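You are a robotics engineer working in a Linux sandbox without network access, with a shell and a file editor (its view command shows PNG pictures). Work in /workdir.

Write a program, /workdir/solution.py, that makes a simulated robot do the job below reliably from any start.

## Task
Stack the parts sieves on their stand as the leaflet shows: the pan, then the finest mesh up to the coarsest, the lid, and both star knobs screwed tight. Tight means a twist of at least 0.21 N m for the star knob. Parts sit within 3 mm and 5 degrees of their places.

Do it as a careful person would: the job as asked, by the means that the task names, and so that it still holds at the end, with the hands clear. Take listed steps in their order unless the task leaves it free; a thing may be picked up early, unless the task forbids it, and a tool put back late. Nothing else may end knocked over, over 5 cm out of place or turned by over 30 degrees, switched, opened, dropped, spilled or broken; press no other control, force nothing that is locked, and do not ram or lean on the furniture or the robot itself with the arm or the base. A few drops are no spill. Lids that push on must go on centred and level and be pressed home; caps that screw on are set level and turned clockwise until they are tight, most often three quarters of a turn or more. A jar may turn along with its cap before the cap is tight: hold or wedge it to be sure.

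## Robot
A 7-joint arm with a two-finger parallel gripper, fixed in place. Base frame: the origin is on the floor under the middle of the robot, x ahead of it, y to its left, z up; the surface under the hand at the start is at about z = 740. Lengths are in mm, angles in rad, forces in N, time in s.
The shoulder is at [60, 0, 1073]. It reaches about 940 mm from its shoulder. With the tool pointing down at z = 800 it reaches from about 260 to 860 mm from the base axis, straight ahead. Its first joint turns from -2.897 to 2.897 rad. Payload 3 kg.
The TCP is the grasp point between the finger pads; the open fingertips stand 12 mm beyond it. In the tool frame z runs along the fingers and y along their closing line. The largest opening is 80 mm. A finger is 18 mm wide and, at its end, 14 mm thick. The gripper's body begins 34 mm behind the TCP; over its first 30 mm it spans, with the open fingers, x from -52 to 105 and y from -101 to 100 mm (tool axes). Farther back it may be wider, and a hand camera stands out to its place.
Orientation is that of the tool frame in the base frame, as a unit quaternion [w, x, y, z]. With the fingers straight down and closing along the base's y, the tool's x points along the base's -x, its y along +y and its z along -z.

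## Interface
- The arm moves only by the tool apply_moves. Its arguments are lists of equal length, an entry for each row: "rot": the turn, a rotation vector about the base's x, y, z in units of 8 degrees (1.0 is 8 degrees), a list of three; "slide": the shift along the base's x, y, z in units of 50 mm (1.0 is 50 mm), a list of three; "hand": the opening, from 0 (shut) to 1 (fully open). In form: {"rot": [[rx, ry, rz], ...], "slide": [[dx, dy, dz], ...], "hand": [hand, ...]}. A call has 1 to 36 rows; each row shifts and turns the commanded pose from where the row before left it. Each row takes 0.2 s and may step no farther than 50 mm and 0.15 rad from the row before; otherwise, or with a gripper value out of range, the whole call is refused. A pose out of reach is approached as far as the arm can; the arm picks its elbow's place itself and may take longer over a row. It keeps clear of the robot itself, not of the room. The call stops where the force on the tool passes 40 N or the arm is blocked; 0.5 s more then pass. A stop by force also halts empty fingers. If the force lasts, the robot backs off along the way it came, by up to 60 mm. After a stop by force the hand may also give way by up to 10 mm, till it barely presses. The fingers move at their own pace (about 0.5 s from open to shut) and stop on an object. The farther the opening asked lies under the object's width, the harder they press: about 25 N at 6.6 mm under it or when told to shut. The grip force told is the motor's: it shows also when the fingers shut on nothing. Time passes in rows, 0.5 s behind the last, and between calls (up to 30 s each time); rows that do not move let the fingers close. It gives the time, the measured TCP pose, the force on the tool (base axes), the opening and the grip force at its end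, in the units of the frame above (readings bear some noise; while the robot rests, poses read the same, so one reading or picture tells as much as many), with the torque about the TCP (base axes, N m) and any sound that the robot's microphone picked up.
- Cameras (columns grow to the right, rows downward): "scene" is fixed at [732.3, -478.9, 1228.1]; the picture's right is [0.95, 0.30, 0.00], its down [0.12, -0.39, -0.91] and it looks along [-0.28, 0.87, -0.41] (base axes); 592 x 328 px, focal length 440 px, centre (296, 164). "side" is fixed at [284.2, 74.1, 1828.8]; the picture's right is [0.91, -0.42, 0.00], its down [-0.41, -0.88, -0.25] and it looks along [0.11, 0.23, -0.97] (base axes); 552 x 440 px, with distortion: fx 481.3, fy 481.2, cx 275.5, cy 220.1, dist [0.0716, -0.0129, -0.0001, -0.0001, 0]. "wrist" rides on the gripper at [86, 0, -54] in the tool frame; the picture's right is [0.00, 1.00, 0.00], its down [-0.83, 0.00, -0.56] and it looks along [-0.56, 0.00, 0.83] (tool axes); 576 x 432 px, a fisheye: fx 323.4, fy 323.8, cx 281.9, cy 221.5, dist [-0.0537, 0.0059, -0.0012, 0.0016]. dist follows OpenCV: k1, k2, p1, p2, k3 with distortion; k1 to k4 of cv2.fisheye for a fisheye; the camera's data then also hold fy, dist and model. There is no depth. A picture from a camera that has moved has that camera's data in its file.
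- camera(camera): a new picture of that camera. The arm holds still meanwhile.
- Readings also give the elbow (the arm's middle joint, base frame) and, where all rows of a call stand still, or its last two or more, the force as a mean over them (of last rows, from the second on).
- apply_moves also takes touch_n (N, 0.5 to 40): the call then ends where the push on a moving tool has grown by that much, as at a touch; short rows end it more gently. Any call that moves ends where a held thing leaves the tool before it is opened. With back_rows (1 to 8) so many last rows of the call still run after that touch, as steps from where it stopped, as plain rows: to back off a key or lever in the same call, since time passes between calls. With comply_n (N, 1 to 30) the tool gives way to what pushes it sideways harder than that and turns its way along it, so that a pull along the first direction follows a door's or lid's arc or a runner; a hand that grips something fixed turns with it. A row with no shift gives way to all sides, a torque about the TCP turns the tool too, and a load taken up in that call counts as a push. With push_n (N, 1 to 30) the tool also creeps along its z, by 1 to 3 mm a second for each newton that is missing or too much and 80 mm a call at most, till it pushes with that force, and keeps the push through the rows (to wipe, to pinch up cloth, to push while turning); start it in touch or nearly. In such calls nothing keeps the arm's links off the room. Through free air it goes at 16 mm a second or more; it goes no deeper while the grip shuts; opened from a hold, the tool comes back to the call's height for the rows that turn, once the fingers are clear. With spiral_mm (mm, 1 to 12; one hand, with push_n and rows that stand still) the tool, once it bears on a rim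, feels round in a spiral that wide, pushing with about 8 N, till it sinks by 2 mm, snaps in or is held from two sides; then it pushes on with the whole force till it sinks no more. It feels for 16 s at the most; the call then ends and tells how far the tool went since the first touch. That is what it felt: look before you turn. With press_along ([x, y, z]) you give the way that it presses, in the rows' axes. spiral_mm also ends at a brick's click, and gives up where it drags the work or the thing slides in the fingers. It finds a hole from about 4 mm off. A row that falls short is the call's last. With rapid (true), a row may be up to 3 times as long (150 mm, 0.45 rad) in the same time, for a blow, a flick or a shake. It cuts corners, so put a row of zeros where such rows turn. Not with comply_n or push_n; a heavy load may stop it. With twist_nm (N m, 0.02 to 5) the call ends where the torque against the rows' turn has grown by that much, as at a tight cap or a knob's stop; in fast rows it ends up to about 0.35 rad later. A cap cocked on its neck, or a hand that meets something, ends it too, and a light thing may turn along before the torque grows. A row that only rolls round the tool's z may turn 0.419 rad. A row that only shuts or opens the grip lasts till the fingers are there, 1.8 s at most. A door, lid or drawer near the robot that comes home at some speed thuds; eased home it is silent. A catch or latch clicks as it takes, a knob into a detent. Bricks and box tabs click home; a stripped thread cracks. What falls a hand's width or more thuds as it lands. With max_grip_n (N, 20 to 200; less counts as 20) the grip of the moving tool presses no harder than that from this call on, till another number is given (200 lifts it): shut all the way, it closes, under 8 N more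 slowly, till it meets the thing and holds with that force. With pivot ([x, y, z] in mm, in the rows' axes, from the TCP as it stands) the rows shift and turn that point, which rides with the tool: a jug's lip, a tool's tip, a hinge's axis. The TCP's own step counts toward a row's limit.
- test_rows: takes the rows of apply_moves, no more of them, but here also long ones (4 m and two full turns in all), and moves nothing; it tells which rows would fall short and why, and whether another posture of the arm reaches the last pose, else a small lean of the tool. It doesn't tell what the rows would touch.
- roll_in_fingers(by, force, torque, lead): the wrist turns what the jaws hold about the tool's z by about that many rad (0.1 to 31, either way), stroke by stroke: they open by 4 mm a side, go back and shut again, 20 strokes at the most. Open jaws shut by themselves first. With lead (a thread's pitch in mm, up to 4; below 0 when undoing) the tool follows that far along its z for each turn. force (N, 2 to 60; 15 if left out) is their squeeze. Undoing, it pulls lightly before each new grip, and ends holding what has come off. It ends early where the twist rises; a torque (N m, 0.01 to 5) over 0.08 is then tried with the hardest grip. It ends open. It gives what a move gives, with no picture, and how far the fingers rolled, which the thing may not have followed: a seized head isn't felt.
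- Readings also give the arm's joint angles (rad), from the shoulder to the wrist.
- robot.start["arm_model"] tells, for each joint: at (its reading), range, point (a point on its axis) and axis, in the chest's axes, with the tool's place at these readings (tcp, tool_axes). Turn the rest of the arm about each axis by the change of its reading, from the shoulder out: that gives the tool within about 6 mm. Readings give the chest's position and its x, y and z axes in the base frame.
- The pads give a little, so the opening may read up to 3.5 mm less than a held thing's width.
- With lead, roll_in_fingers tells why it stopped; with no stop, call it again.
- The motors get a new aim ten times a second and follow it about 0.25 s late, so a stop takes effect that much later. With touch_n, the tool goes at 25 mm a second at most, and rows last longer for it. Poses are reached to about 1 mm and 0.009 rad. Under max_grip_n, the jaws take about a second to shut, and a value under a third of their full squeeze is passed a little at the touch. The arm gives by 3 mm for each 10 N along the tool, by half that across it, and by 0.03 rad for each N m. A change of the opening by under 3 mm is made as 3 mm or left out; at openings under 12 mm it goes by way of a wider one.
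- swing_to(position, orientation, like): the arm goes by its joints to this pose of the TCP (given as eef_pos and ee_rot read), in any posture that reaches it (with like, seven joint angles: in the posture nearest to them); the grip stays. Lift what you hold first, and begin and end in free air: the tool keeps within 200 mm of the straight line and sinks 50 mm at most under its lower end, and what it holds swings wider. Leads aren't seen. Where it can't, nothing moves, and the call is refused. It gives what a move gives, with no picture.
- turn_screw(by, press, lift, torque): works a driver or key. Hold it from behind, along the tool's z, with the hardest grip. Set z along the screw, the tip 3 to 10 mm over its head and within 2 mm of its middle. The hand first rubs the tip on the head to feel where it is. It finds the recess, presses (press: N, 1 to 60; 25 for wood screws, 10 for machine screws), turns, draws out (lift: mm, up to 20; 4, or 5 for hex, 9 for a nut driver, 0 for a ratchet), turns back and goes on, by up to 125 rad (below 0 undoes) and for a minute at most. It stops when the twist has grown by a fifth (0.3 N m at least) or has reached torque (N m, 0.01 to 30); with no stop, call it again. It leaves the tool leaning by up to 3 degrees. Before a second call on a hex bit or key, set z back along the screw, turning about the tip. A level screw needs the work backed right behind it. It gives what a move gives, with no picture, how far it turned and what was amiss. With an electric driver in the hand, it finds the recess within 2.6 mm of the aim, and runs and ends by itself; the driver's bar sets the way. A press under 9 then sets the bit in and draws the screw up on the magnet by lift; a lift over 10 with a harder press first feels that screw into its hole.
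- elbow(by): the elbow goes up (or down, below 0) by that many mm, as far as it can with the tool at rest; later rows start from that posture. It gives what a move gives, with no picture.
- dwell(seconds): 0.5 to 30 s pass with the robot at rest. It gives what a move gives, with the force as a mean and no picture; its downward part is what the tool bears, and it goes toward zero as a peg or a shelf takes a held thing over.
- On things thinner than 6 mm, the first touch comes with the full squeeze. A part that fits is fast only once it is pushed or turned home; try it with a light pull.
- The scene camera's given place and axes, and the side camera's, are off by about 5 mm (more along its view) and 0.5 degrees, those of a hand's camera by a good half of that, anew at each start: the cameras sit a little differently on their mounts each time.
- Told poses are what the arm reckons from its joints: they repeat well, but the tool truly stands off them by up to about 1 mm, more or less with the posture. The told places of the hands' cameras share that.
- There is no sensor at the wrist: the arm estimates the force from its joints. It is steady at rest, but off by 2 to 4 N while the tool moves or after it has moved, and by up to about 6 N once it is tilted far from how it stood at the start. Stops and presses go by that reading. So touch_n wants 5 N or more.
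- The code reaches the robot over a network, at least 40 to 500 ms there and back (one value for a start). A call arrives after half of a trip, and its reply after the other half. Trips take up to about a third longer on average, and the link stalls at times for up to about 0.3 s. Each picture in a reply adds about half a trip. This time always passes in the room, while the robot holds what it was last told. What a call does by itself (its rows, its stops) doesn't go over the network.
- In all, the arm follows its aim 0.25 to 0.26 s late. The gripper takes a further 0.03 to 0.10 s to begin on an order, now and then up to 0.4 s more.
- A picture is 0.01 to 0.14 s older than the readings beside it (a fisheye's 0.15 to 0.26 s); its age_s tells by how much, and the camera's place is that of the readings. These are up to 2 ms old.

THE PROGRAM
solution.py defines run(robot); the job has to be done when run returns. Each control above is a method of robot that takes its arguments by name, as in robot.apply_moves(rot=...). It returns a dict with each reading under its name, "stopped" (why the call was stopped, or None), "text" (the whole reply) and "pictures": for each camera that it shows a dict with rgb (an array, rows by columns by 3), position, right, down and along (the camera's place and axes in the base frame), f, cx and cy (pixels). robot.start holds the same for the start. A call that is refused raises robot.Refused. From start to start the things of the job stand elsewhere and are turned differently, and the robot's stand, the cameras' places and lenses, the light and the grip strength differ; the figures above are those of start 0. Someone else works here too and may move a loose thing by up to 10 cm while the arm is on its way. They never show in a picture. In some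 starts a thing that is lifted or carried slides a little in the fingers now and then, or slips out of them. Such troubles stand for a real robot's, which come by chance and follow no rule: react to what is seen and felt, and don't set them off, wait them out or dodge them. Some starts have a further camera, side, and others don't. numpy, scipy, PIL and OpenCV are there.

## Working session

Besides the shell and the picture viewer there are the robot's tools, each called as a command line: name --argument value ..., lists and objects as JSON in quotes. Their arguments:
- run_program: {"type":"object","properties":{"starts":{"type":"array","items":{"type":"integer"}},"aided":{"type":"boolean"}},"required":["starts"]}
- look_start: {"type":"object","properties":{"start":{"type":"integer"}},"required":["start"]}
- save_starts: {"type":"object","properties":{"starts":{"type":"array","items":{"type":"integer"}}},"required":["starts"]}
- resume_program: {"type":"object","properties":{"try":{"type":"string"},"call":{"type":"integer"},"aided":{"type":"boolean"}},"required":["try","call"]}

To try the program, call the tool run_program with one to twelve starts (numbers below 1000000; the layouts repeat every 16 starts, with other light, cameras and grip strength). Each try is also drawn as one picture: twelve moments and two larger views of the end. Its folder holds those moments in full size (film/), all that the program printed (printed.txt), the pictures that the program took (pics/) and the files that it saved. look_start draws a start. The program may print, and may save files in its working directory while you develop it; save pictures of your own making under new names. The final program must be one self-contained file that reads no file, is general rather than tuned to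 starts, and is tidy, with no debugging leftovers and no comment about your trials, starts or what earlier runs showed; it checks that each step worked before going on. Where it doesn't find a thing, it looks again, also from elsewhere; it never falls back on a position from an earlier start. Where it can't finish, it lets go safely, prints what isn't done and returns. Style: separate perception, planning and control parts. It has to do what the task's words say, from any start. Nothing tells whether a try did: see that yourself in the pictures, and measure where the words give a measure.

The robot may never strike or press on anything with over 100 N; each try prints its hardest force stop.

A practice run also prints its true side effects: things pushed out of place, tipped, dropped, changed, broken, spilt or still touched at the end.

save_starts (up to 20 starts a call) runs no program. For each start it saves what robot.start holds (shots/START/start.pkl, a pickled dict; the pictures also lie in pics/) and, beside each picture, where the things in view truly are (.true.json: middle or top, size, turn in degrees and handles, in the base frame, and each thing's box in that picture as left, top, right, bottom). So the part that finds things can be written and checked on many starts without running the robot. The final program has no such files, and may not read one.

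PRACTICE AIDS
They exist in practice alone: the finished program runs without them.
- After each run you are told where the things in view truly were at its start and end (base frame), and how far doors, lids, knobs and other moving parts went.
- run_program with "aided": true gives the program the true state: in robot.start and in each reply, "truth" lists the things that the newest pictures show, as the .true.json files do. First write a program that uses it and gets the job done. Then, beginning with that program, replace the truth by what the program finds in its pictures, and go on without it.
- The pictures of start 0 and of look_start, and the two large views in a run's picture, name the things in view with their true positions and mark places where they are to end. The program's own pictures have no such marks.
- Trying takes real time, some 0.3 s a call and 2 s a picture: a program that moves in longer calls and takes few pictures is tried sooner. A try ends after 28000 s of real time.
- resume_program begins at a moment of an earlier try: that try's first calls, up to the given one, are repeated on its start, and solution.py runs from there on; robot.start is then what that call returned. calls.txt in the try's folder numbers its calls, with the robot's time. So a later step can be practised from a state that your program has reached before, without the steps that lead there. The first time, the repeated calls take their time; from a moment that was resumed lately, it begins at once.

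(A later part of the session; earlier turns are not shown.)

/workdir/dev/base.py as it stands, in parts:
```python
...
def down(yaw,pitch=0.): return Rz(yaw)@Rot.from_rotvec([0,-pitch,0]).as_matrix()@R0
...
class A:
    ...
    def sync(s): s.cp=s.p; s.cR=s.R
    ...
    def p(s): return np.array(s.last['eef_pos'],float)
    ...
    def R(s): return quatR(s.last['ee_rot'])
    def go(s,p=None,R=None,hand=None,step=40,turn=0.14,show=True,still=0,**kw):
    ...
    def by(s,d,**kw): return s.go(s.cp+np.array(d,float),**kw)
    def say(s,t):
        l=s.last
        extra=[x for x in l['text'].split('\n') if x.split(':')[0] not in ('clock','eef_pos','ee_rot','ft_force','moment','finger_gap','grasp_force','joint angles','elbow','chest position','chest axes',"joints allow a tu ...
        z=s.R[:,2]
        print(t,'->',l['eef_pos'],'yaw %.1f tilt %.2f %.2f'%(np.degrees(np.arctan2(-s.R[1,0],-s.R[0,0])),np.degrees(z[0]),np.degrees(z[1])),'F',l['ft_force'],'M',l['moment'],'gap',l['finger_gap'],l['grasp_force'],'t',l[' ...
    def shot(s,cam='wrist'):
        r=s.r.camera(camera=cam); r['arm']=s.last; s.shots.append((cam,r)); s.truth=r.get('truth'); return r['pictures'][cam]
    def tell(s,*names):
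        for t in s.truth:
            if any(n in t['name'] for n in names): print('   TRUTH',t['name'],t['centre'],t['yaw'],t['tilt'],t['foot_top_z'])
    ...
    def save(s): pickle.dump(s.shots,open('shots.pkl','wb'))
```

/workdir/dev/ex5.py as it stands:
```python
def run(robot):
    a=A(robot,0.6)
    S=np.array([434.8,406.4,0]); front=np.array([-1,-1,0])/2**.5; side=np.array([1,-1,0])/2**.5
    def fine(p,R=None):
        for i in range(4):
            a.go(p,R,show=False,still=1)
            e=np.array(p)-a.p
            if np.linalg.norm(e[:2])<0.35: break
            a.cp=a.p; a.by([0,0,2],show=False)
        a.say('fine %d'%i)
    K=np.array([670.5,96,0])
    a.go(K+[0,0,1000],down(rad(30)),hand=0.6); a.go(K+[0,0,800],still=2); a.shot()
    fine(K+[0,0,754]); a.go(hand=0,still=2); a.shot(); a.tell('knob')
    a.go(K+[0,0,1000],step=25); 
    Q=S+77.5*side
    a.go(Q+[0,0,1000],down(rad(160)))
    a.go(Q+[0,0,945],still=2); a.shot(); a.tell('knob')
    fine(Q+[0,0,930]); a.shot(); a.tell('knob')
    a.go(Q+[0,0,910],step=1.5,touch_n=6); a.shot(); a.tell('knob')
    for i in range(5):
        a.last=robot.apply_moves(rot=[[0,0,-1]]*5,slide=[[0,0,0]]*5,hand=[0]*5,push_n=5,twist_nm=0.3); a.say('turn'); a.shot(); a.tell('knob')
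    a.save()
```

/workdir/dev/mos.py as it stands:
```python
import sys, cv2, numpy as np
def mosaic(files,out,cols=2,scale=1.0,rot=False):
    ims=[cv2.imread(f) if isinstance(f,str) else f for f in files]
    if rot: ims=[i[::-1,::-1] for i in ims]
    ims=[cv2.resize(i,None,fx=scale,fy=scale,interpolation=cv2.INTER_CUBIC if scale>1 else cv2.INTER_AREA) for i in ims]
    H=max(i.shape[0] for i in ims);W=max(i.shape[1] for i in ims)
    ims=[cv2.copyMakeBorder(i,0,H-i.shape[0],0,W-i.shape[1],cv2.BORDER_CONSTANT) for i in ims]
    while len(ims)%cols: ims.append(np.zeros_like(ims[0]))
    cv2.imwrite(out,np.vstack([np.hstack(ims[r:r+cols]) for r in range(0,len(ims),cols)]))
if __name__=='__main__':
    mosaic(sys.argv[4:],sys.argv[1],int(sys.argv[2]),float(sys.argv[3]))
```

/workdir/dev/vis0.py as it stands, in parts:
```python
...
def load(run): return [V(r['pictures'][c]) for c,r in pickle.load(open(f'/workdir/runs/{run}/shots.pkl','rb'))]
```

run_program --starts '[0,1,2,5,7,9,13,16]' --aided true

```text
start 0: the program ran to its end; ended at 45 s after 26 calls; force stops 0; side effects: none; picture: runs/009_start0/film.png
truly, at the start (base frame, mm): grey catch pan middle [504.0, 171.0, 759.0], turned -83.0 degrees; yellow fine sieve middle [103.0, 611.0, 759.0], turned -41.0 degrees; green medium sieve middle [688.0, 231.0, 759.0], turned 24.0 degrees; red coarse sieve middle [228.0, 487.0, 759.0], turned 122.0 degrees; blue sieve lid middle [284.0, 665.0, 761.0], turned -53.0 degrees; star knob middle [453.0, 554.0, 749.0], turned 59.0 degrees; star knob middle [671.0, 96.0, 749.0], turned 30.0 degrees; sieve stand middle [435.0, 407.0, 825.0], turned -45.0 degrees; leaflet middle [703.0, 588.0, 873.0], turned -30.0 degrees
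truly, at the end (base frame, mm): grey catch pan middle [504.0, 171.0, 759.0], turned -83.0 degrees; yellow fine sieve middle [102.0, 608.0, 759.0], turned -40.0 degrees; green medium sieve middle [688.0, 231.0, 759.0], turned 24.0 degrees; red coarse sieve middle [228.0, 487.0, 759.0], turned 122.0 degrees; blue sieve lid middle [284.0, 665.0, 761.0], turned -53.0 degrees; star knob middle [453.0, 554.0, 749.0], turned 59.0 degrees; star knob middle [671.0, 97.0, 749.0], turned 30.0 degrees; sieve stand middle [435.0, 407.0, 825.0], turned -45.0 degrees
star knob 2 19.3 [(2, [-1.0, 0.0, 90.0], 0, 0.0, 'stopped in row 7: the held thing left the too')]
yellow fine sieve 18 18.4 [(3, [0.0, -53.0, 12.0], 0, 4.4, ''), (18, [-1.0, -49.0, 98.0], 1, 0.0, 'stopped in row 4: the held thing left the too')]

start 1: the program ran to its end; ended at 112 s after 58 calls; force stops 0; side effects: none; picture: runs/009_start1/film.png
truly, at the start (base frame, mm): grey catch pan middle [699.0, 252.0, 759.0], turned 146.0 degrees; yellow fine sieve middle [81.0, 692.0, 759.0], turned -40.0 degrees; green medium sieve middle [584.0, 139.0, 759.0], turned -167.0 degrees; red coarse sieve middle [236.0, 489.0, 759.0], turned 28.0 degrees; blue sieve lid middle [331.0, 660.0, 761.0], turned -43.0 degrees; star knob middle [616.0, 373.0, 749.0], turned -15.0 degrees; star knob middle [547.0, 443.0, 749.0], turned 165.0 degrees; sieve stand middle [435.0, 407.0, 825.0], turned -45.0 degrees
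truly, at the end (base frame, mm): grey catch pan middle [699.0, 252.0, 759.0], turned 146.0 degrees; yellow fine sieve middle [80.0, 690.0, 759.0], turned -39.0 degrees; green medium sieve middle [584.0, 139.0, 759.0], turned -167.0 degrees; red coarse sieve middle [236.0, 489.0, 759.0], turned 28.0 degrees; blue sieve lid middle [331.0, 660.0, 761.0], turned -43.0 degrees; star knob middle [616.0, 373.0, 749.0], turned -15.0 degrees; star knob middle [547.0, 443.0, 749.0], turned 164.0 degrees; sieve stand middle [435.0, 407.0, 825.0], turned -45.0 degrees
star knob 43 45.0 [(3, [-0.0, 1.0, 5.0], 0, 28.3, '')]
yellow fine sieve 44 44.8 [(3, [-0.0, -54.0, 10.0], 0, 4.2, '')]

start 2: the program ran to its end; ended at 118 s after 58 calls; force stops 0; side effects: none; picture: runs/009_start2/film.png
truly, at the start (base frame, mm): grey catch pan middle [586.0, 81.0, 759.0], turned 138.0 degrees; yellow fine sieve middle [152.0, 616.0, 759.0], turned 10.0 degrees; green medium sieve middle [755.0, 22.0, 759.0], turned -94.0 degrees; red coarse sieve middle [281.0, 436.0, 759.0], turned 30.0 degrees; blue sieve lid middle [407.0, 620.0, 761.0], turned -32.0 degrees; star knob middle [643.0, 177.0, 749.0], turned 30.0 degrees; star knob middle [419.0, 226.0, 749.0], turned -59.0 degrees
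truly, at the end (base frame, mm): grey catch pan middle [586.0, 81.0, 759.0], turned 138.0 degrees; yellow fine sieve middle [153.0, 616.0, 759.0], turned 9.0 degrees; green medium sieve middle [755.0, 22.0, 759.0], turned -94.0 degrees; red coarse sieve middle [281.0, 436.0, 759.0], turned 30.0 degrees; blue sieve lid middle [407.0, 620.0, 761.0], turned -32.0 degrees; star knob middle [643.0, 177.0, 749.0], turned 30.0 degrees; star knob middle [420.0, 225.0, 749.0], turned -58.0 degrees; sieve stand middle [506.0, 336.0, 825.0], turned -45.0 degrees
star knob 46 22.3 [(3, [-0.0, -0.0, 5.0], 0, 28.7, '')]
yellow fine sieve 46 21.7 [(3, [-0.0, -53.0, 10.0], 0, 4.5, '')]

start 5: the program ran to its end; ended at 71 s after 38 calls; force stops 1, the hardest at 50 N; side effects: none; picture: runs/009_start5/film.png
truly, at the start (base frame, mm): grey catch pan middle [866.0, 70.0, 759.0], turned 79.0 degrees; yellow fine sieve middle [163.0, 545.0, 759.0], turned -53.0 degrees; green medium sieve middle [705.0, -40.0, 759.0], turned 106.0 degrees; red coarse sieve middle [366.0, 262.0, 759.0], turned -50.0 degrees; blue sieve lid middle [411.0, 583.0, 761.0], turned -45.0 degrees; star knob middle [679.0, 178.0, 749.0], turned 8.0 degrees; star knob middle [532.0, 124.0, 749.0], turned 169.0 degrees
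truly, at the end (base frame, mm): grey catch pan middle [866.0, 70.0, 759.0], turned 79.0 degrees; yellow fine sieve middle [163.0, 545.0, 759.0], turned -53.0 degrees; green medium sieve middle [705.0, -40.0, 759.0], turned 106.0 degrees; red coarse sieve middle [359.0, 269.0, 759.0], turned -39.0 degrees; blue sieve lid middle [411.0, 583.0, 761.0], turned -45.0 degrees; star knob middle [679.0, 178.0, 749.0], turned 8.0 degrees; star knob middle [532.0, 124.0, 749.0], turned 169.0 degrees; sieve stand middle [506.0, 336.0, 825.0], turned -45.0 degrees
star knob 43 30.1 [(3, [-0.0, 0.0, 5.0], 0, 27.5, '')]
yellow fine sieve 2 21.2 [(2, [129.0, -136.0, 78.0], 0, 0.0, '')]

start 7: the program ran to its end; ended at 111 s after 58 calls; force stops 0; side effects: none; picture: runs/009_start7/film.png
truly, at the start (base frame, mm): grey catch pan middle [535.0, -215.0, 759.0], turned -82.0 degrees; yellow fine sieve middle [542.0, 409.0, 759.0], turned 44.0 degrees; green medium sieve middle [713.0, -368.0, 759.0], turned -57.0 degrees; red coarse sieve middle [566.0, 198.0, 759.0], turned 16.0 degrees; blue sieve lid middle [773.0, 198.0, 761.0], turned -94.0 degrees; star knob middle [496.0, 16.0, 749.0], turned 62.0 degrees; star knob middle [594.0, -367.0, 749.0], turned 8.0 degrees; sieve stand middle [645.0, -20.0, 825.0], turned -90.0 degrees
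truly, at the end (base frame, mm): grey catch pan middle [535.0, -215.0, 759.0], turned -82.0 degrees; yellow fine sieve middle [540.0, 411.0, 759.0], turned 47.0 degrees; green medium sieve middle [713.0, -368.0, 759.0], turned -57.0 degrees; red coarse sieve middle [566.0, 198.0, 759.0], turned 16.0 degrees; blue sieve lid middle [773.0, 198.0, 761.0], turned -94.0 degrees; star knob middle [496.0, 17.0, 749.0], turned 63.0 degrees; star knob middle [594.0, -367.0, 749.0], turned 8.0 degrees; sieve stand middle [645.0, -20.0, 825.0], turned -90.0 degrees
star knob 44 41.3 [(3, [-1.0, 1.0, 5.0], 0, 28.3, '')]
yellow fine sieve 44 40.9 [(3, [-1.0, -53.0, 10.0], 0, 3.7, '')]

start 9: the program ran to its end; ended at 108 s after 58 calls; force stops 0; side effects: none; picture: runs/009_start9/film.png
truly, at the start (base frame, mm): grey catch pan middle [625.0, 210.0, 759.0], turned -52.0 degrees; yellow fine sieve middle [201.0, 660.0, 759.0], turned 156.0 degrees; green medium sieve middle [779.0, 128.0, 759.0], turned -65.0 degrees; red coarse sieve middle [347.0, 510.0, 759.0], turned 40.0 degrees; blue sieve lid middle [396.0, 816.0, 761.0], turned 148.0 degrees; star knob middle [741.0, 407.0, 749.0], turned 155.0 degrees; star knob middle [494.0, 276.0, 749.0], turned 145.0 degrees; sieve stand middle [541.0, 442.0, 825.0], turned -45.0 degrees
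truly, at the end (base frame, mm): grey catch pan middle [625.0, 210.0, 759.0], turned -52.0 degrees; yellow fine sieve middle [202.0, 659.0, 759.0], turned 156.0 degrees; green medium sieve middle [779.0, 128.0, 759.0], turned -65.0 degrees; red coarse sieve middle [347.0, 510.0, 759.0], turned 40.0 degrees; blue sieve lid middle [396.0, 816.0, 761.0], turned 148.0 degrees; star knob middle [741.0, 407.0, 749.0], turned 155.0 degrees; star knob middle [493.0, 276.0, 749.0], turned 145.0 degrees; sieve stand middle [541.0, 442.0, 825.0], turned -45.0 degrees
star knob 42 26.2 [(3, [0.0, -0.0, 5.0], 0, 28.7, '')]
yellow fine sieve 42 25.9 [(3, [0.0, -53.0, 10.0], 0, 3.8, '')]

start 13: the program ran to its end; ended at 45 s after 24 calls; force stops 0; side effects: none; picture: runs/009_start13/film.png
truly, at the start (base frame, mm): grey catch pan middle [597.0, 191.0, 759.0], turned -92.0 degrees; yellow fine sieve middle [124.0, 589.0, 759.0], turned -12.0 degrees; green medium sieve middle [769.0, 111.0, 759.0], turned -165.0 degrees; red coarse sieve middle [241.0, 494.0, 759.0], turned 43.0 degrees; blue sieve lid middle [355.0, 703.0, 761.0], turned -35.0 degrees; star knob middle [321.0, 298.0, 749.0], turned -10.0 degrees; star knob middle [670.0, 307.0, 749.0], turned 106.0 degrees; sieve stand middle [435.0, 407.0, 825.0], turned -45.0 degrees; leaflet middle [715.0, 552.0, 873.0], turned -41.0 degrees
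truly, at the end (base frame, mm): grey catch pan middle [597.0, 191.0, 759.0], turned -92.0 degrees; yellow fine sieve middle [180.0, 617.0, 759.0], turned -12.0 degrees; green medium sieve middle [769.0, 111.0, 759.0], turned -165.0 degrees; red coarse sieve middle [241.0, 494.0, 759.0], turned 43.0 degrees; blue sieve lid middle [355.0, 703.0, 761.0], turned -35.0 degrees; star knob middle [320.0, 298.0, 749.0], turned -24.0 degrees; star knob middle [670.0, 307.0, 749.0], turned 106.0 degrees; sieve stand middle [435.0, 407.0, 825.0], turned -45.0 degrees
star knob 16 20.2 [(3, [-0.0, -0.0, 5.0], 0, 28.7, ''), (16, [0.0, 0.0, 125.0], 0, 0.0, 'stopped in row 6: the held thing left the too')]
yellow fine sieve 3 19.8 [(3, [53.0, -89.0, 151.0], 0, 0.0, '')]

start 16: the program ran to its end; ended at 112 s after 58 calls; force stops 0; side effects: none; picture: runs/009_start16/film.png
truly, at the start (base frame, mm): grey catch pan middle [504.0, 171.0, 759.0], turned -83.0 degrees; yellow fine sieve middle [102.0, 611.0, 759.0], turned -41.0 degrees; green medium sieve middle [688.0, 231.0, 759.0], turned 24.0 degrees; red coarse sieve middle [228.0, 487.0, 759.0], turned 122.0 degrees; blue sieve lid middle [283.0, 665.0, 761.0], turned -53.0 degrees; star knob middle [453.0, 554.0, 749.0], turned 59.0 degrees; star knob middle [671.0, 97.0, 749.0], turned 30.0 degrees; sieve stand middle [435.0, 407.0, 825.0], turned -45.0 degrees
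truly, at the end (base frame, mm): grey catch pan middle [504.0, 171.0, 759.0], turned -83.0 degrees; yellow fine sieve middle [102.0, 613.0, 759.0], turned -41.0 degrees; green medium sieve middle [688.0, 231.0, 759.0], turned 24.0 degrees; red coarse sieve middle [228.0, 487.0, 759.0], turned 122.0 degrees; blue sieve lid middle [283.0, 665.0, 761.0], turned -53.0 degrees; star knob middle [453.0, 554.0, 749.0], turned 59.0 degrees; star knob middle [671.0, 98.0, 749.0], turned 30.0 degrees; sieve stand middle [435.0, 407.0, 825.0], turned -45.0 degrees
star knob 42 42.3 [(3, [0.0, 1.0, 5.0], 0, 27.5, '')]
yellow fine sieve 43 42.3 [(3, [-2.0, -54.0, 11.0], 0, 4.2, '')]
```

```bash
cd /workdir; tail -12 runs/009_start5/calls.txt | tr '\n' ';'; ls runs/009_start5/film; python3 dev/mos.py tmp/a.png 3 0.8 $(ls runs/009_start5/film/*.png | tail -6)
```

```text
27 52.3 s apply_moves;28 53.7 s apply_moves;29 54.9 s apply_moves;30 57.3 s apply_moves;31 61.4 s apply_moves;32 63.2 s apply_moves;33 63.3 s camera;34 65.1 s apply_moves;35 66.7 s apply_moves;36 68.9 s apply_moves;37 70.4 s apply_moves;38 71.4 s apply_moves;00_0s.png
01_6s.png
02_12s.png
03_18s.png
04_24s.png
05_30s.png
06_43s.png
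07_49s.png
08_55s.png
09_61s.png
10_67s.png
11_71s.png
```

View /workdir/tmp/a.png

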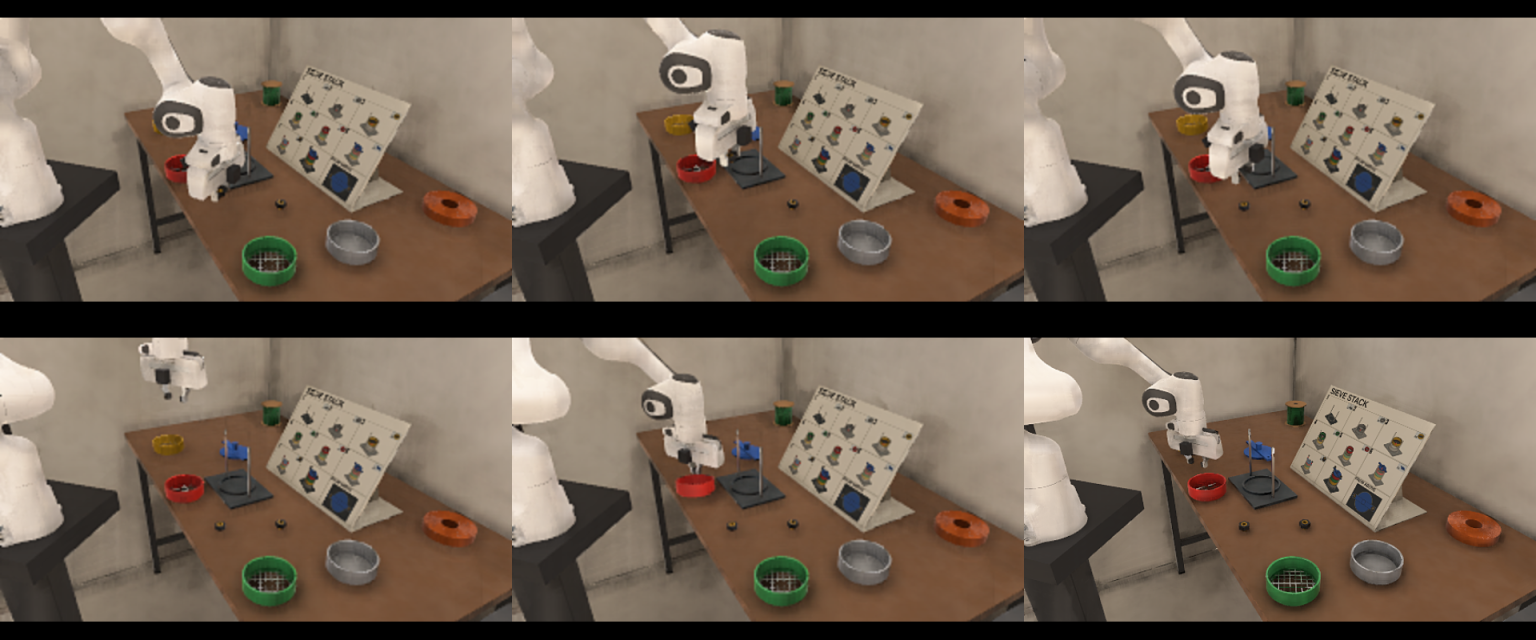

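```bash
cd /workdir; sed -i 's/a.go(K+\[0,0,1000\],step=25); /a.go(K+[0,0,960],step=45)/; s/a.go(Q+\[0,0,1000\],down(rad(160)))/a.go(Q+[0,0,960],down(rad(45)),step=48)/; s/for i in range(5):/for i in range(2):/' dev/ex5.py; cat dev/base.py dev/ex5.py > solution.py
```

```text
(no output)
```

resume_program --try "005_start0" --call 180 --aided true

```text
start 0: the program ran to its end; ended at 266 s after 32 calls; force stops 0; side effects: sv knob2 is still touched; picture: runs/010_start0/film.png
truly, at the start (base frame, mm): grey catch pan middle [504.0, 171.0, 759.0], turned -83.0 degrees; yellow fine sieve middle [103.0, 611.0, 759.0], turned -41.0 degrees; green medium sieve middle [688.0, 231.0, 759.0], turned 24.0 degrees; red coarse sieve middle [228.0, 487.0, 759.0], turned 122.0 degrees; blue sieve lid middle [284.0, 665.0, 761.0], turned -53.0 degrees; star knob middle [453.0, 554.0, 749.0], turned 59.0 degrees; star knob middle [671.0, 96.0, 749.0], turned 30.0 degrees; sieve stand middle [435.0, 407.0, 825.0], turned -45.0 degrees; leaflet middle [703.0, 588.0, 873.0], turned -30.0 degrees
truly, at the end (base frame, mm): grey catch pan middle [435.0, 407.0, 773.0], turned -58.0 degrees; yellow fine sieve middle [436.0, 407.0, 805.0], turned -78.0 degrees; green medium sieve middle [436.0, 407.0, 837.0], turned 51.0 degrees; red coarse sieve middle [435.0, 406.0, 869.0], turned 100.0 degrees; blue sieve lid middle [434.0, 406.0, 903.0], turned -45.0 degrees; star knob middle [453.0, 554.0, 749.0], turned 59.0 degrees; star knob middle [490.0, 352.0, 917.0], turned -37.0 degrees; sieve stand middle [435.0, 406.0, 825.0], turned -45.0 degrees; leaflet middle [703.0, 588.0, 873.0], turned -30.0 degrees
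go [ 670.5   96.  1000. ] -> [671.1, 96.0, 999.7] yaw 29.9 tilt -0.25 0.05 F [1.1, 1.3, 1.2] M [-0.17, 0.1, -0.01] gap 47.6 0.0 t 237.1  
go [670.5  96.  800. ] -> [671.0, 96.9, 800.1] yaw 29.9 tilt -0.22 -0.06 F [-0.7, 1.7, -0.3] M [-0.2, -0.08, 0.12] gap 47.6 0.1 t 239.1  
fine 3 -> [670.1, 95.8, 756.2] yaw 29.9 tilt -0.22 -0.06 F [1.5, 1.1, 0.6] M [-0.13, 0.01, -0.02] gap 47.6 0.0 t 246.6  
go [670.   95.8 756.1] -> [670.1, 95.8, 756.1] yaw 29.9 tilt -0.22 -0.06 F [1.5, 1.1, 0.6] M [-0.11, -0.01, -0.02] gap 27.6 25.0 t 248.0  
   TRUTH star knob [453.0, 554.0, 749.0] 59.0 0 [740.0, 758.0]
   TRUTH star knob [671.0, 96.0, 749.0] 30.0 0 [740.0, 758.0]
go [670.5  96.  960. ] -> [671.0, 95.7, 959.4] yaw 29.9 tilt -0.33 -0.09 F [0.6, 0.0, -1.0] M [-0.01, 0.05, 0.05] gap 27.6 25.5 t 249.7  
go [489.6 351.6 960. ] -> [490.4, 351.5, 960.3] yaw 45.0 tilt 0.00 0.00 F [0.4, 0.8, 0.2] M [-0.11, 0.0, -0.01] gap 27.6 25.0 t 252.1  
go [489.6 351.6 945. ] -> [490.4, 351.3, 945.0] yaw 45.0 tilt 0.00 0.00 F [1.3, -0.2, 1.0] M [0.01, 0.0, -0.02] gap 27.6 25.2 t 253.3  
   TRUTH star knob [453.0, 554.0, 749.0] 59.0 0 [740.0, 758.0]
   TRUTH star knob [491.0, 352.0, 938.0] 45.0 0 [929.0, 947.0]
fine 3 -> [489.9, 351.9, 931.9] yaw 45.1 tilt 0.00 0.00 F [-0.9, 0.0, -0.7] M [0.12, -0.28, 0.01] gap 27.6 25.1 t 260.5  
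   TRUTH star knob [453.0, 554.0, 749.0] 59.0 0 [740.0, 758.0]
   TRUTH star knob [491.0, 353.0, 925.0] 45.0 0 [916.0, 934.0]
go [489.6 351.6 910. ] -> [489.4, 351.4, 924.7] yaw 45.0 tilt 0.04 -0.11 F [0.6, 1.6, 1.0] M [-0.2, -0.1, -0.01] gap 27.6 24.6 t 262.6 stopped in row 6: the force on the tool changed by as much a 
   TRUTH star knob [453.0, 554.0, 749.0] 59.0 0 [740.0, 758.0]
   TRUTH star knob [490.0, 352.0, 917.0] 43.0 0 [908.0, 927.0]
turn -> [489.3, 351.7, 924.6] yaw 4.8 tilt -0.22 -0.24 F [-2.5, -0.8, 4.8] M [-0.01, -0.18, 0.13] gap 27.6 25.3 t 264.4  
   TRUTH star knob [453.0, 554.0, 749.0] 59.0 0 [740.0, 758.0]
   TRUTH star knob [490.0, 352.0, 917.0] 3.0 0 [908.0, 926.0]
turn -> [489.3, 352.1, 924.8] yaw -35.1 tilt -0.25 -0.04 F [0.6, 2.5, 5.4] M [-0.02, 0.23, -0.01] gap 27.6 25.5 t 266.1  
   TRUTH star knob [453.0, 554.0, 749.0] 59.0 0 [740.0, 758.0]
   TRUTH star knob [490.0, 352.0, 917.0] -37.0 0 [908.0, 926.0]
```

```bash
cd /workdir; tail -1 runs/010_start0/calls.txt; cat > dev/ex8.py <<'EOF'
def run(robot):
    a=A(robot,0.0)
    for i in range(8):
        a.last=robot.roll_in_fingers(by=6.28,force=20,torque=0.3,lead=1.25); a.say('roll'); print(a.last['joint angles'][6]); a.shot(); a.tell('knob')
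        if i==0: print(a.last['text'])
    a.save()
EOF
cat dev/base.py dev/ex8.py > solution.py
```

```text
212 266.2 s camera
```

resume_program --try "010_start0" --call 212 --aided true

```text
start 0: the program ran to its end; ended at 482 s after 16 calls; force stops 0; side effects: none; picture: runs/011_start0/film.png
truly, at the start (base frame, mm): grey catch pan middle [504.0, 171.0, 759.0], turned -83.0 degrees; yellow fine sieve middle [103.0, 611.0, 759.0], turned -41.0 degrees; green medium sieve middle [688.0, 231.0, 759.0], turned 24.0 degrees; red coarse sieve middle [228.0, 487.0, 759.0], turned 122.0 degrees; blue sieve lid middle [284.0, 665.0, 761.0], turned -53.0 degrees; star knob middle [453.0, 554.0, 749.0], turned 59.0 degrees; star knob middle [671.0, 96.0, 749.0], turned 30.0 degrees; sieve stand middle [435.0, 407.0, 825.0], turned -45.0 degrees; leaflet middle [703.0, 588.0, 873.0], turned -30.0 degrees
truly, at the end (base frame, mm): grey catch pan middle [435.0, 407.0, 773.0], turned -59.0 degrees; yellow fine sieve middle [434.0, 405.0, 805.0], turned -76.0 degrees; green medium sieve middle [434.0, 405.0, 837.0], turned 53.0 degrees; red coarse sieve middle [433.0, 404.0, 869.0], turned 101.0 degrees; blue sieve lid middle [434.0, 400.0, 915.0], turned -41.0 degrees; star knob middle [453.0, 554.0, 749.0], turned 59.0 degrees; star knob middle [489.0, 351.0, 907.0], turned -35.0 degrees; sieve stand middle [435.0, 406.0, 825.0], turned -45.0 degrees; leaflet middle [703.0, 588.0, 873.0], turned -30.0 degrees
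916.0] -35.0 0 [907.0, 925.0]
clock: 294.2
eef_pos: [489.7, 351.6, 923.1]
ee_rot: [-0.004, 0.301, 0.954, 0.0]
ft_force: [0.8, 0.2, -0.3]
mean force: [0.56, 0.17, -0.17]
moment: [-0.02, 0.09, 0.0]
finger_gap: 42.8
grasp_force: 0.1
joint angles: [1.056, 0.243, -0.375, 2.187, 0.141, 0.737, 1.196]
elbow: [159.9, 116.0, 1361.0]
chest position: [-0.0, -0.1, 1073.1]
chest axes: [[1.0, 0.0, 0.0], [0.0, 1.0, 0.0], [0.0, 0.0, 1.0]]
fingers rolled: 6.283
strokes: 3
roll -> [489.5, 351.6, 922.2] yaw -34.5 tilt -0.12 0.76 F [0.5, -0.3, -1.3] M [-0.01, -0.1, 0.01] gap 42.8 0.0 t 320.4  ['fingers rolled: 6.283', 'strokes: 3']
1.258
   TRUTH star knob [453.0, 554.0, 749.0] 59.0 0 [740.0, 758.0]
   TRUTH star knob [490.0, 352.0, 915.0] -35.0 0 [906.0, 924.0]
roll -> [489.7, 351.4, 921.3] yaw -34.8 tilt 0.17 0.55 F [0.2, 0.4, -0.5] M [-0.01, 0.06, 0.05] gap 42.8 0.0 t 346.9  ['fingers rolled: 6.283', 'strokes: 3']
1.292
   TRUTH star knob [453.0, 554.0, 749.0] 59.0 0 [740.0, 758.0]
   TRUTH star knob [490.0, 352.0, 913.0] -35.0 0 [904.0, 923.0]
roll -> [489.4, 351.4, 919.6] yaw -35.2 tilt 0.57 0.66 F [0.6, 0.2, 0.9] M [0.0, -0.03, -0.02] gap 42.8 0.2 t 373.9  ['fingers rolled: 6.283', 'strokes: 3']
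1.318
   TRUTH star knob [453.0, 554.0, 749.0] 59.0 0 [740.0, 758.0]
   TRUTH star knob [490.0, 352.0, 912.0] -35.0 0 [903.0, 921.0]
roll -> [489.2, 351.5, 917.6] yaw -35.0 tilt 0.83 0.34 F [-0.2, 0.4, -0.2] M [-0.02, -0.15, -0.02] gap 42.8 0.1 t 400.1  ['fingers rolled: 6.283', 'strokes: 3']
1.332
   TRUTH star knob [453.0, 554.0, 749.0] 59.0 0 [740.0, 758.0]
   TRUTH star knob [490.0, 352.0, 911.0] -35.0 0 [902.0, 920.0]
roll -> [489.4, 351.3, 916.1] yaw -35.0 tilt 0.55 -0.17 F [1.6, 1.4, 0.3] M [-0.18, 0.09, 0.02] gap 42.8 0.0 t 427.5  ['fingers rolled: 6.283', 'strokes: 3']
1.339
   TRUTH star knob [453.0, 554.0, 749.0] 59.0 0 [740.0, 758.0]
   TRUTH star knob [489.0, 351.0, 910.0] -35.0 0 [901.0, 919.0]
roll -> [488.8, 351.6, 915.0] yaw -35.0 tilt 0.77 -0.60 F [0.3, 0.1, 0.4] M [0.02, -0.04, 0.03] gap 42.8 0.1 t 454.5  ['fingers rolled: 6.283', 'strokes: 3']
1.356
   TRUTH star knob [453.0, 554.0, 749.0] 59.0 0 [740.0, 758.0]
   TRUTH star knob [489.0, 351.0, 908.0] -35.0 0 [899.0, 918.0]
roll -> [489.6, 351.2, 915.2] yaw -34.9 tilt 0.63 -1.04 F [0.6, 0.4, 0.5] M [-0.08, 0.04, 0.04] gap 42.8 0.1 t 481.7  ['fingers rolled: 6.283', 'strokes: 3']
1.358
   TRUTH star knob [453.0, 554.0, 749.0] 59.0 0 [740.0, 758.0]
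   TRUTH star knob [489.0, 351.0, 907.0] -35.0 0 [898.0, 916.0]
```

```bash
cd /workdir; python3 - <<'EOF'
import pickle
for run in ('010_start0','011_start0'):
  for c,r in pickle.load(open(f'/workdir/runs/{run}/shots.pkl','rb')):
    print(run,r['arm']['clock'],[(t['centre'],t['yaw'],t['tilt'],t['foot_top_z']) for t in r['truth'] if 'lid' in t['name']])
EOF
head -3 runs/011_start0/printed.txt | cut -c1-200; python3 dev/mos.py tmp/a.png 3 1 $(ls runs/011_start0/pics/*wrist.png | sed -n '1p;4p;8p') $(ls runs/011_start0/film/*.png | sed -n '8p;10p;12p')
```

```text
010_start0 239.1 [([435.0, 406.0, 903.0], -46.0, 0, [882.0, 925.0])]
010_start0 248.0 [([435.0, 406.0, 903.0], -46.0, 0, [882.0, 925.0])]
010_start0 253.3 [([435.0, 406.0, 903.0], -46.0, 0, [882.0, 925.0])]
010_start0 260.5 [([435.0, 406.0, 903.0], -46.0, 0, [882.0, 925.0])]
010_start0 262.6 [([434.0, 406.0, 903.0], -45.0, 0, [882.0, 925.0])]
010_start0 264.4 [([434.0, 406.0, 903.0], -45.0, 0, [882.0, 925.0])]
010_start0 266.1 [([434.0, 406.0, 903.0], -45.0, 0, [882.0, 925.0])]
011_start0 294.2 [([434.0, 406.0, 903.0], -45.0, 0, [882.0, 925.0])]
011_start0 320.4 [([434.0, 406.0, 903.0], -45.0, 0, [882.0, 925.0])]
011_start0 346.9 [([434.0, 406.0, 903.0], -45.0, 0, [882.0, 925.0])]
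011_start0 373.9 [([434.0, 406.0, 903.0], -45.0, 0, [882.0, 925.0])]
011_start0 400.1 [([434.0, 406.0, 903.0], -45.0, 0, [882.0, 925.0])]
011_start0 427.5 [([434.0, 405.0, 905.0], -45.0, 1, [881.0, 929.0])]
011_start0 454.5 [([436.0, 404.0, 910.0], -44.0, 7, [877.0, 943.0])]
011_start0 481.7 [([434.0, 400.0, 915.0], -41.0, 12, [873.0, 957.0])]
roll -> [489.7, 351.6, 923.1] yaw -35.0 tilt -0.44 0.14 F [0.8, 0.2, -0.3] M [-0.02, 0.09, 0.0] gap 42.8 0.1 t 294.2  ['fingers rolled: 6.283', 'strokes: 3']
1.196
   TRUTH star knob [453.0, 554.0, 749.0] 59.0 0 [740.0, 758.0]
```

View /workdir/tmp/a.png

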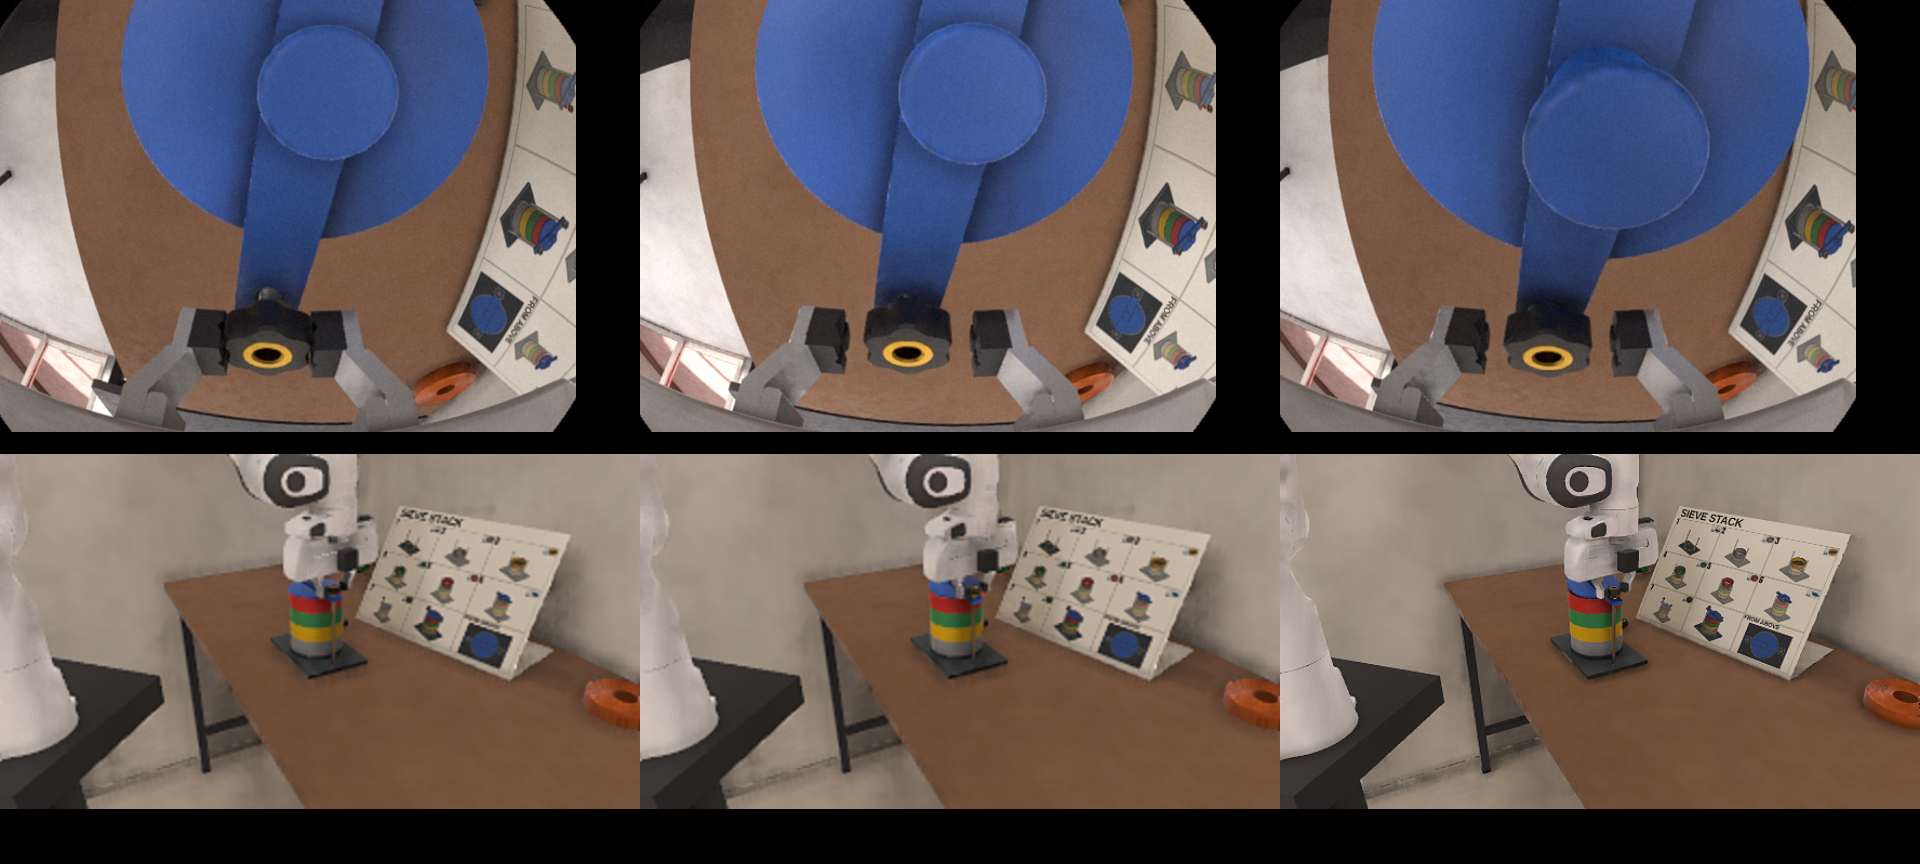

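```bash
cd /workdir; sed -n '198,208p' runs/010_start0/calls.txt | tr '\n' ';'; cat > dev/ex9.py <<'EOF'
def run(robot):
    a=A(robot,0.0); front=np.array([-1,-1,0])/2**.5; side=np.array([1,-1,0])/2**.5
    Q=np.array([489.4,351.4,0])
    for du,dv in [(0,0),(1,0),(1.5,0),(2,0),(3,0),(-1,0),(-1.5,0),(-2,0),(-3,0),(0,1),(0,1.5),(0,2),(0,3),(0,-1),(0,-1.5),(0,-2),(0,-3)]:
        q=Q+du*front+dv*side
        a.go(q+[0,0,929],show=False,still=1); e=a.p-Q; r=a.go(q+[0,0,920],step=1,touch_n=6,show=False); f=a.p-Q
        k=[t for t in r['truth'] if 'knob' in t['name'] and t['centre'][2]>800]
        print(du,dv,'before',np.round([e@front,e@side],1),'after',np.round([f@front,f@side,f[2]],1),r['ft_force'],r['finger_gap'],[(t['centre'],t['tilt']) for t in k])
        if r['finger_gap']<5: break
        a.go(q+[0,0,929],step=5,show=False)
EOF
cat dev/base.py dev/ex9.py > solution.py
```

```text
198 254.4 s apply_moves;199 255.2 s apply_moves;200 256.2 s apply_moves;201 257.0 s apply_moves;202 258.0 s apply_moves;203 258.8 s apply_moves;204 259.7 s apply_moves;205 260.5 s apply_moves;206 260.6 s camera;207 262.6 s apply_moves;208 262.6 s camera;
```

resume_program --try "010_start0" --call 206 --aided true

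```text
start 0: the program ran to its end; ended at 324 s after 51 calls; force stops 0; side effects: sv knob2 is still touched; picture: runs/012_start0/film.png
truly, at the start (base frame, mm): grey catch pan middle [504.0, 171.0, 759.0], turned -83.0 degrees; yellow fine sieve middle [103.0, 611.0, 759.0], turned -41.0 degrees; green medium sieve middle [688.0, 231.0, 759.0], turned 24.0 degrees; red coarse sieve middle [228.0, 487.0, 759.0], turned 122.0 degrees; blue sieve lid middle [284.0, 665.0, 761.0], turned -53.0 degrees; star knob middle [453.0, 554.0, 749.0], turned 59.0 degrees; star knob middle [671.0, 96.0, 749.0], turned 30.0 degrees; sieve stand middle [435.0, 407.0, 825.0], turned -45.0 degrees; leaflet middle [703.0, 588.0, 873.0], turned -30.0 degrees
truly, at the end (base frame, mm): grey catch pan middle [435.0, 404.0, 773.0], turned -61.0 degrees; yellow fine sieve middle [434.0, 405.0, 805.0], turned -80.0 degrees; green medium sieve middle [434.0, 405.0, 837.0], turned 50.0 degrees; red coarse sieve middle [434.0, 404.0, 869.0], turned 98.0 degrees; blue sieve lid middle [434.0, 405.0, 903.0], turned -45.0 degrees; star knob middle [453.0, 554.0, 749.0], turned 59.0 degrees; star knob middle [488.0, 354.0, 922.0], turned 45.0 degrees; sieve stand middle [435.0, 405.0, 825.0], turned -45.0 degrees; leaflet middle [703.0, 588.0, 873.0], turned -30.0 degrees
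0 0 before [0.5 0.5] after [ 9.000e-01 -2.000e-01  9.247e+02] [0.5, -0.2, 0.9] 27.6 [([489.0, 352.0, 917.0], 0)]
1 0 before [0.5 0.1] after [ 6.000e-01 -1.000e-01  9.245e+02] [0.5, 0.1, -0.2] 27.6 [([490.0, 352.0, 917.0], 0)]
1.5 0 before [1. 1.] after [1.100e+00 3.000e-01 9.264e+02] [0.1, 2.1, 0.6] 27.6 [([490.0, 351.0, 919.0], 0)]
2 0 before [1.7 0.4] after [1.600e+00 1.000e-01 9.249e+02] [2.5, 3.0, -0.7] 27.6 [([489.0, 352.0, 917.0], 0)]
3 0 before [ 3.7 -0.1] after [3.40e+00 4.00e-01 9.25e+02] [0.6, -1.3, 0.4] 27.6 [([488.0, 350.0, 918.0], 1)]
-1 0 before [-0.4 -0.2] after [-3.00e-01 -3.00e-01  9.26e+02] [1.1, 1.0, -0.7] 27.6 [([491.0, 353.0, 919.0], 1)]
-1.5 0 before [-1.8  0.4] after [-1.60e+00  5.00e-01  9.26e+02] [0.2, -0.8, 1.2] 27.6 [([492.0, 354.0, 919.0], 1)]
-2 0 before [-2.3 -0.6] after [-2.30e+00 -4.00e-01  9.26e+02] [0.2, -0.4, 1.6] 27.6 [([492.0, 355.0, 919.0], 1)]
-3 0 before [-3.1  0.3] after [-3.20e+00  1.00e-01  9.26e+02] [-0.6, 1.2, 0.3] 27.6 [([493.0, 355.0, 919.0], 1)]
0 1 before [-0.2  1.1] after [-2.000e-01  1.100e+00  9.259e+02] [-1.3, -0.8, 1.1] 27.6 [([491.0, 352.0, 919.0], 1)]
0 1.5 before [-0.3  1.3] after [1.000e-01 1.500e+00 9.259e+02] [1.2, 0.1, 1.4] 27.6 [([492.0, 352.0, 919.0], 1)]
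0 2 before [0.2 1.5] after [1.00e-01 1.60e+00 9.26e+02] [0.9, 0.3, 0.5] 27.6 [([492.0, 351.0, 919.0], 1)]
0 3 before [-0.2  3.3] after [-4.000e-01  3.000e+00  9.259e+02] [-0.3, -0.9, 0.5] 27.6 [([493.0, 351.0, 919.0], 1)]
0 -1 before [ 0.5 -0.1] after [ 2.00e-01 -4.00e-01  9.26e+02] [0.6, -0.2, 0.8] 27.6 [([490.0, 353.0, 919.0], 1)]
0 -1.5 before [-0.  -1.3] after [-3.00e-01 -1.70e+00  9.26e+02] [-1.1, 1.3, -0.1] 27.6 [([490.0, 354.0, 919.0], 1)]
0 -2 before [ 0.8 -2.3] after [ 6.000e-01 -2.500e+00  9.259e+02] [-0.5, 1.9, 0.4] 27.6 [([489.0, 354.0, 919.0], 1)]
0 -3 before [-0.5 -2.9] after [-8.000e-01 -2.900e+00  9.261e+02] [0.9, 0.2, 0.8] 27.6 [([489.0, 355.0, 919.0], 1)]
```

```bash
cd /workdir; sed -n '219,223p' runs/011_start0/calls.txt | tr '\n' ';'; cat > dev/ex10.py <<'EOF'
def run(robot):
    a=A(robot,0.55); side=np.array([1,-1,0])/2**.5
    Q1=a.p.copy(); R1=a.R.copy()
    a.by([0,0,60],step=10); a.go(R=down(rad(59)))
    K=np.array([452.5,554,0])
    a.go(K+[0,0,980]); a.go(K+[0,0,800],still=1); a.go(K+[0,0,755],step=15); a.go(hand=0,still=2)
    a.go(K+[0,0,960],step=48)
    Q=np.array([380.0,461.0,0])
    a.go(Q+[0,0,960],down(rad(130))); a.go(Q+[0,0,940],down(rad(220)),still=1); a.shot(); a.tell('knob','stand')
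    if a.last['finger_gap']<5: return
    a.go(Q+[0,0,928],step=5); a.go(Q+[0,0,918],step=1,touch_n=6); a.shot(); a.tell('knob')
    a.last=robot.apply_moves(rot=[[0,0,-1.0]]*30,slide=[[0,0,0]]*30,hand=[0]*30,push_n=5,twist_nm=0.2); a.say('turn'); a.sync()
    a.by([0,0,6],step=1,touch_n=6); a.shot(); a.tell('knob','stand')
    a.save()
EOF
cat dev/base.py dev/ex10.py > solution.py
```

```text
219 373.9 s roll_in_fingers;220 374.0 s camera;221 400.1 s roll_in_fingers;222 400.2 s camera;223 427.5 s roll_in_fingers;
```

resume_program --try "011_start0" --call 222 --aided true

```text
start 0: the program ran to its end; ended at 431 s after 16 calls; force stops 0; side effects: sv knob1 is still touched; picture: runs/013_start0/film.png
truly, at the start (base frame, mm): grey catch pan middle [504.0, 171.0, 759.0], turned -83.0 degrees; yellow fine sieve middle [103.0, 611.0, 759.0], turned -41.0 degrees; green medium sieve middle [688.0, 231.0, 759.0], turned 24.0 degrees; red coarse sieve middle [228.0, 487.0, 759.0], turned 122.0 degrees; blue sieve lid middle [284.0, 665.0, 761.0], turned -53.0 degrees; star knob middle [453.0, 554.0, 749.0], turned 59.0 degrees; star knob middle [671.0, 96.0, 749.0], turned 30.0 degrees; sieve stand middle [435.0, 407.0, 825.0], turned -45.0 degrees; leaflet middle [703.0, 588.0, 873.0], turned -30.0 degrees
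truly, at the end (base frame, mm): grey catch pan middle [435.0, 406.0, 773.0], turned -59.0 degrees; yellow fine sieve middle [436.0, 407.0, 805.0], turned -78.0 degrees; green medium sieve middle [437.0, 407.0, 837.0], turned 51.0 degrees; red coarse sieve middle [436.0, 407.0, 869.0], turned 99.0 degrees; blue sieve lid middle [436.0, 406.0, 903.0], turned -45.0 degrees; star knob middle [380.0, 460.0, 917.0], turned -20.0 degrees; star knob middle [490.0, 352.0, 911.0], turned -35.0 degrees; sieve stand middle [435.0, 406.0, 825.0], turned -45.0 degrees; leaflet middle [703.0, 588.0, 873.0], turned -30.0 degrees
go [489.2 351.5 977.7] -> [489.0, 351.4, 977.8] yaw -35.0 tilt 0.83 0.34 F [0.0, -0.2, -1.1] M [0.04, -0.01, 0.11] gap 42.8 0.1 t 402.0  
go [489.2 351.5 977.7] -> [489.3, 351.3, 977.9] yaw 59.3 tilt 0.37 -0.19 F [-0.4, 1.9, 0.3] M [-0.28, -0.14, 0.04] gap 42.8 0.1 t 405.0  
go [452.5 554.  980. ] -> [452.9, 554.6, 980.2] yaw 59.2 tilt 0.21 -0.14 F [0.5, -0.2, 0.2] M [0.02, -0.07, 0.06] gap 42.8 0.0 t 406.9  
go [452.5 554.  800. ] -> [452.4, 554.1, 800.2] yaw 59.2 tilt 0.26 0.01 F [0.0, -0.9, 0.2] M [0.0, -0.1, 0.07] gap 42.8 0.0 t 408.8  
go [452.5 554.  755. ] -> [452.5, 554.1, 754.8] yaw 59.2 tilt 0.26 0.01 F [0.4, 0.7, 0.6] M [-0.09, -0.12, -0.01] gap 42.8 0.2 t 410.1  
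go [452.5 554.  755. ] -> [452.6, 554.0, 754.8] yaw 59.1 tilt 0.26 0.01 F [0.5, 0.4, 0.8] M [-0.07, -0.11, 0.02] gap 27.6 24.9 t 411.5  
go [452.5 554.  960. ] -> [453.0, 554.1, 960.0] yaw 59.2 tilt 0.16 -0.04 F [2.1, 1.0, -1.9] M [-0.18, 0.14, 0.01] gap 27.6 24.9 t 413.1  
go [380. 461. 960.] -> [380.0, 461.0, 960.0] yaw 129.8 tilt 0.05 0.10 F [-0.4, 1.9, -0.8] M [-0.16, -0.1, 0.11] gap 27.6 24.1 t 415.5  
go [380. 461. 940.] -> [379.2, 461.9, 939.7] yaw -139.8 tilt 0.11 0.04 F [-0.2, -0.5, -1.1] M [0.01, -0.19, 0.01] gap 27.6 25.0 t 418.9  
   TRUTH star knob [380.0, 462.0, 932.0] -140.0 1 [923.0, 941.0]
   TRUTH star knob [490.0, 352.0, 911.0] -35.0 0 [902.0, 920.0]
   TRUTH sieve stand [435.0, 406.0, 825.0] -45.0 0 [740.0, 909.0]
go [380. 461. 928.] -> [379.9, 462.4, 935.5] yaw -139.6 tilt 0.24 0.33 F [-1.5, -3.1, 14.7] M [0.09, 0.12, 0.07] gap 27.6 24.8 t 420.2  
go [380. 461. 918.] -> [380.2, 462.5, 935.9] yaw -139.6 tilt 0.27 0.59 F [0.9, 1.1, 4.3] M [-0.16, -0.01, 0.03] gap 27.6 24.9 t 421.6 stopped in row 4: the force on the tool changed by as much a 
   TRUTH star knob [380.0, 463.0, 928.0] -139.0 1 [919.0, 938.0]
   TRUTH star knob [490.0, 352.0, 911.0] -35.0 0 [902.0, 920.0]
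turn -> [380.7, 460.0, 924.9] yaw -20.3 tilt -0.02 -0.11 F [0.4, -5.4, 4.0] M [-0.04, -0.03, -0.01] gap 27.6 25.0 t 429.4  
go [380.7 460.  930.9] -> [380.7, 460.0, 924.9] yaw -20.5 tilt -0.02 -0.11 F [1.0, -2.8, 1.6] M [0.02, 0.01, 0.01] gap 27.6 25.4 t 430.4 stopped in row 2: the force on the tool changed by as much a 
   TRUTH star knob [380.0, 460.0, 917.0] -20.0 0 [908.0, 926.0]
   TRUTH star knob [490.0, 352.0, 911.0] -35.0 0 [902.0, 920.0]
   TRUTH sieve stand [435.0, 406.0, 825.0] -45.0 0 [740.0, 909.0]
```

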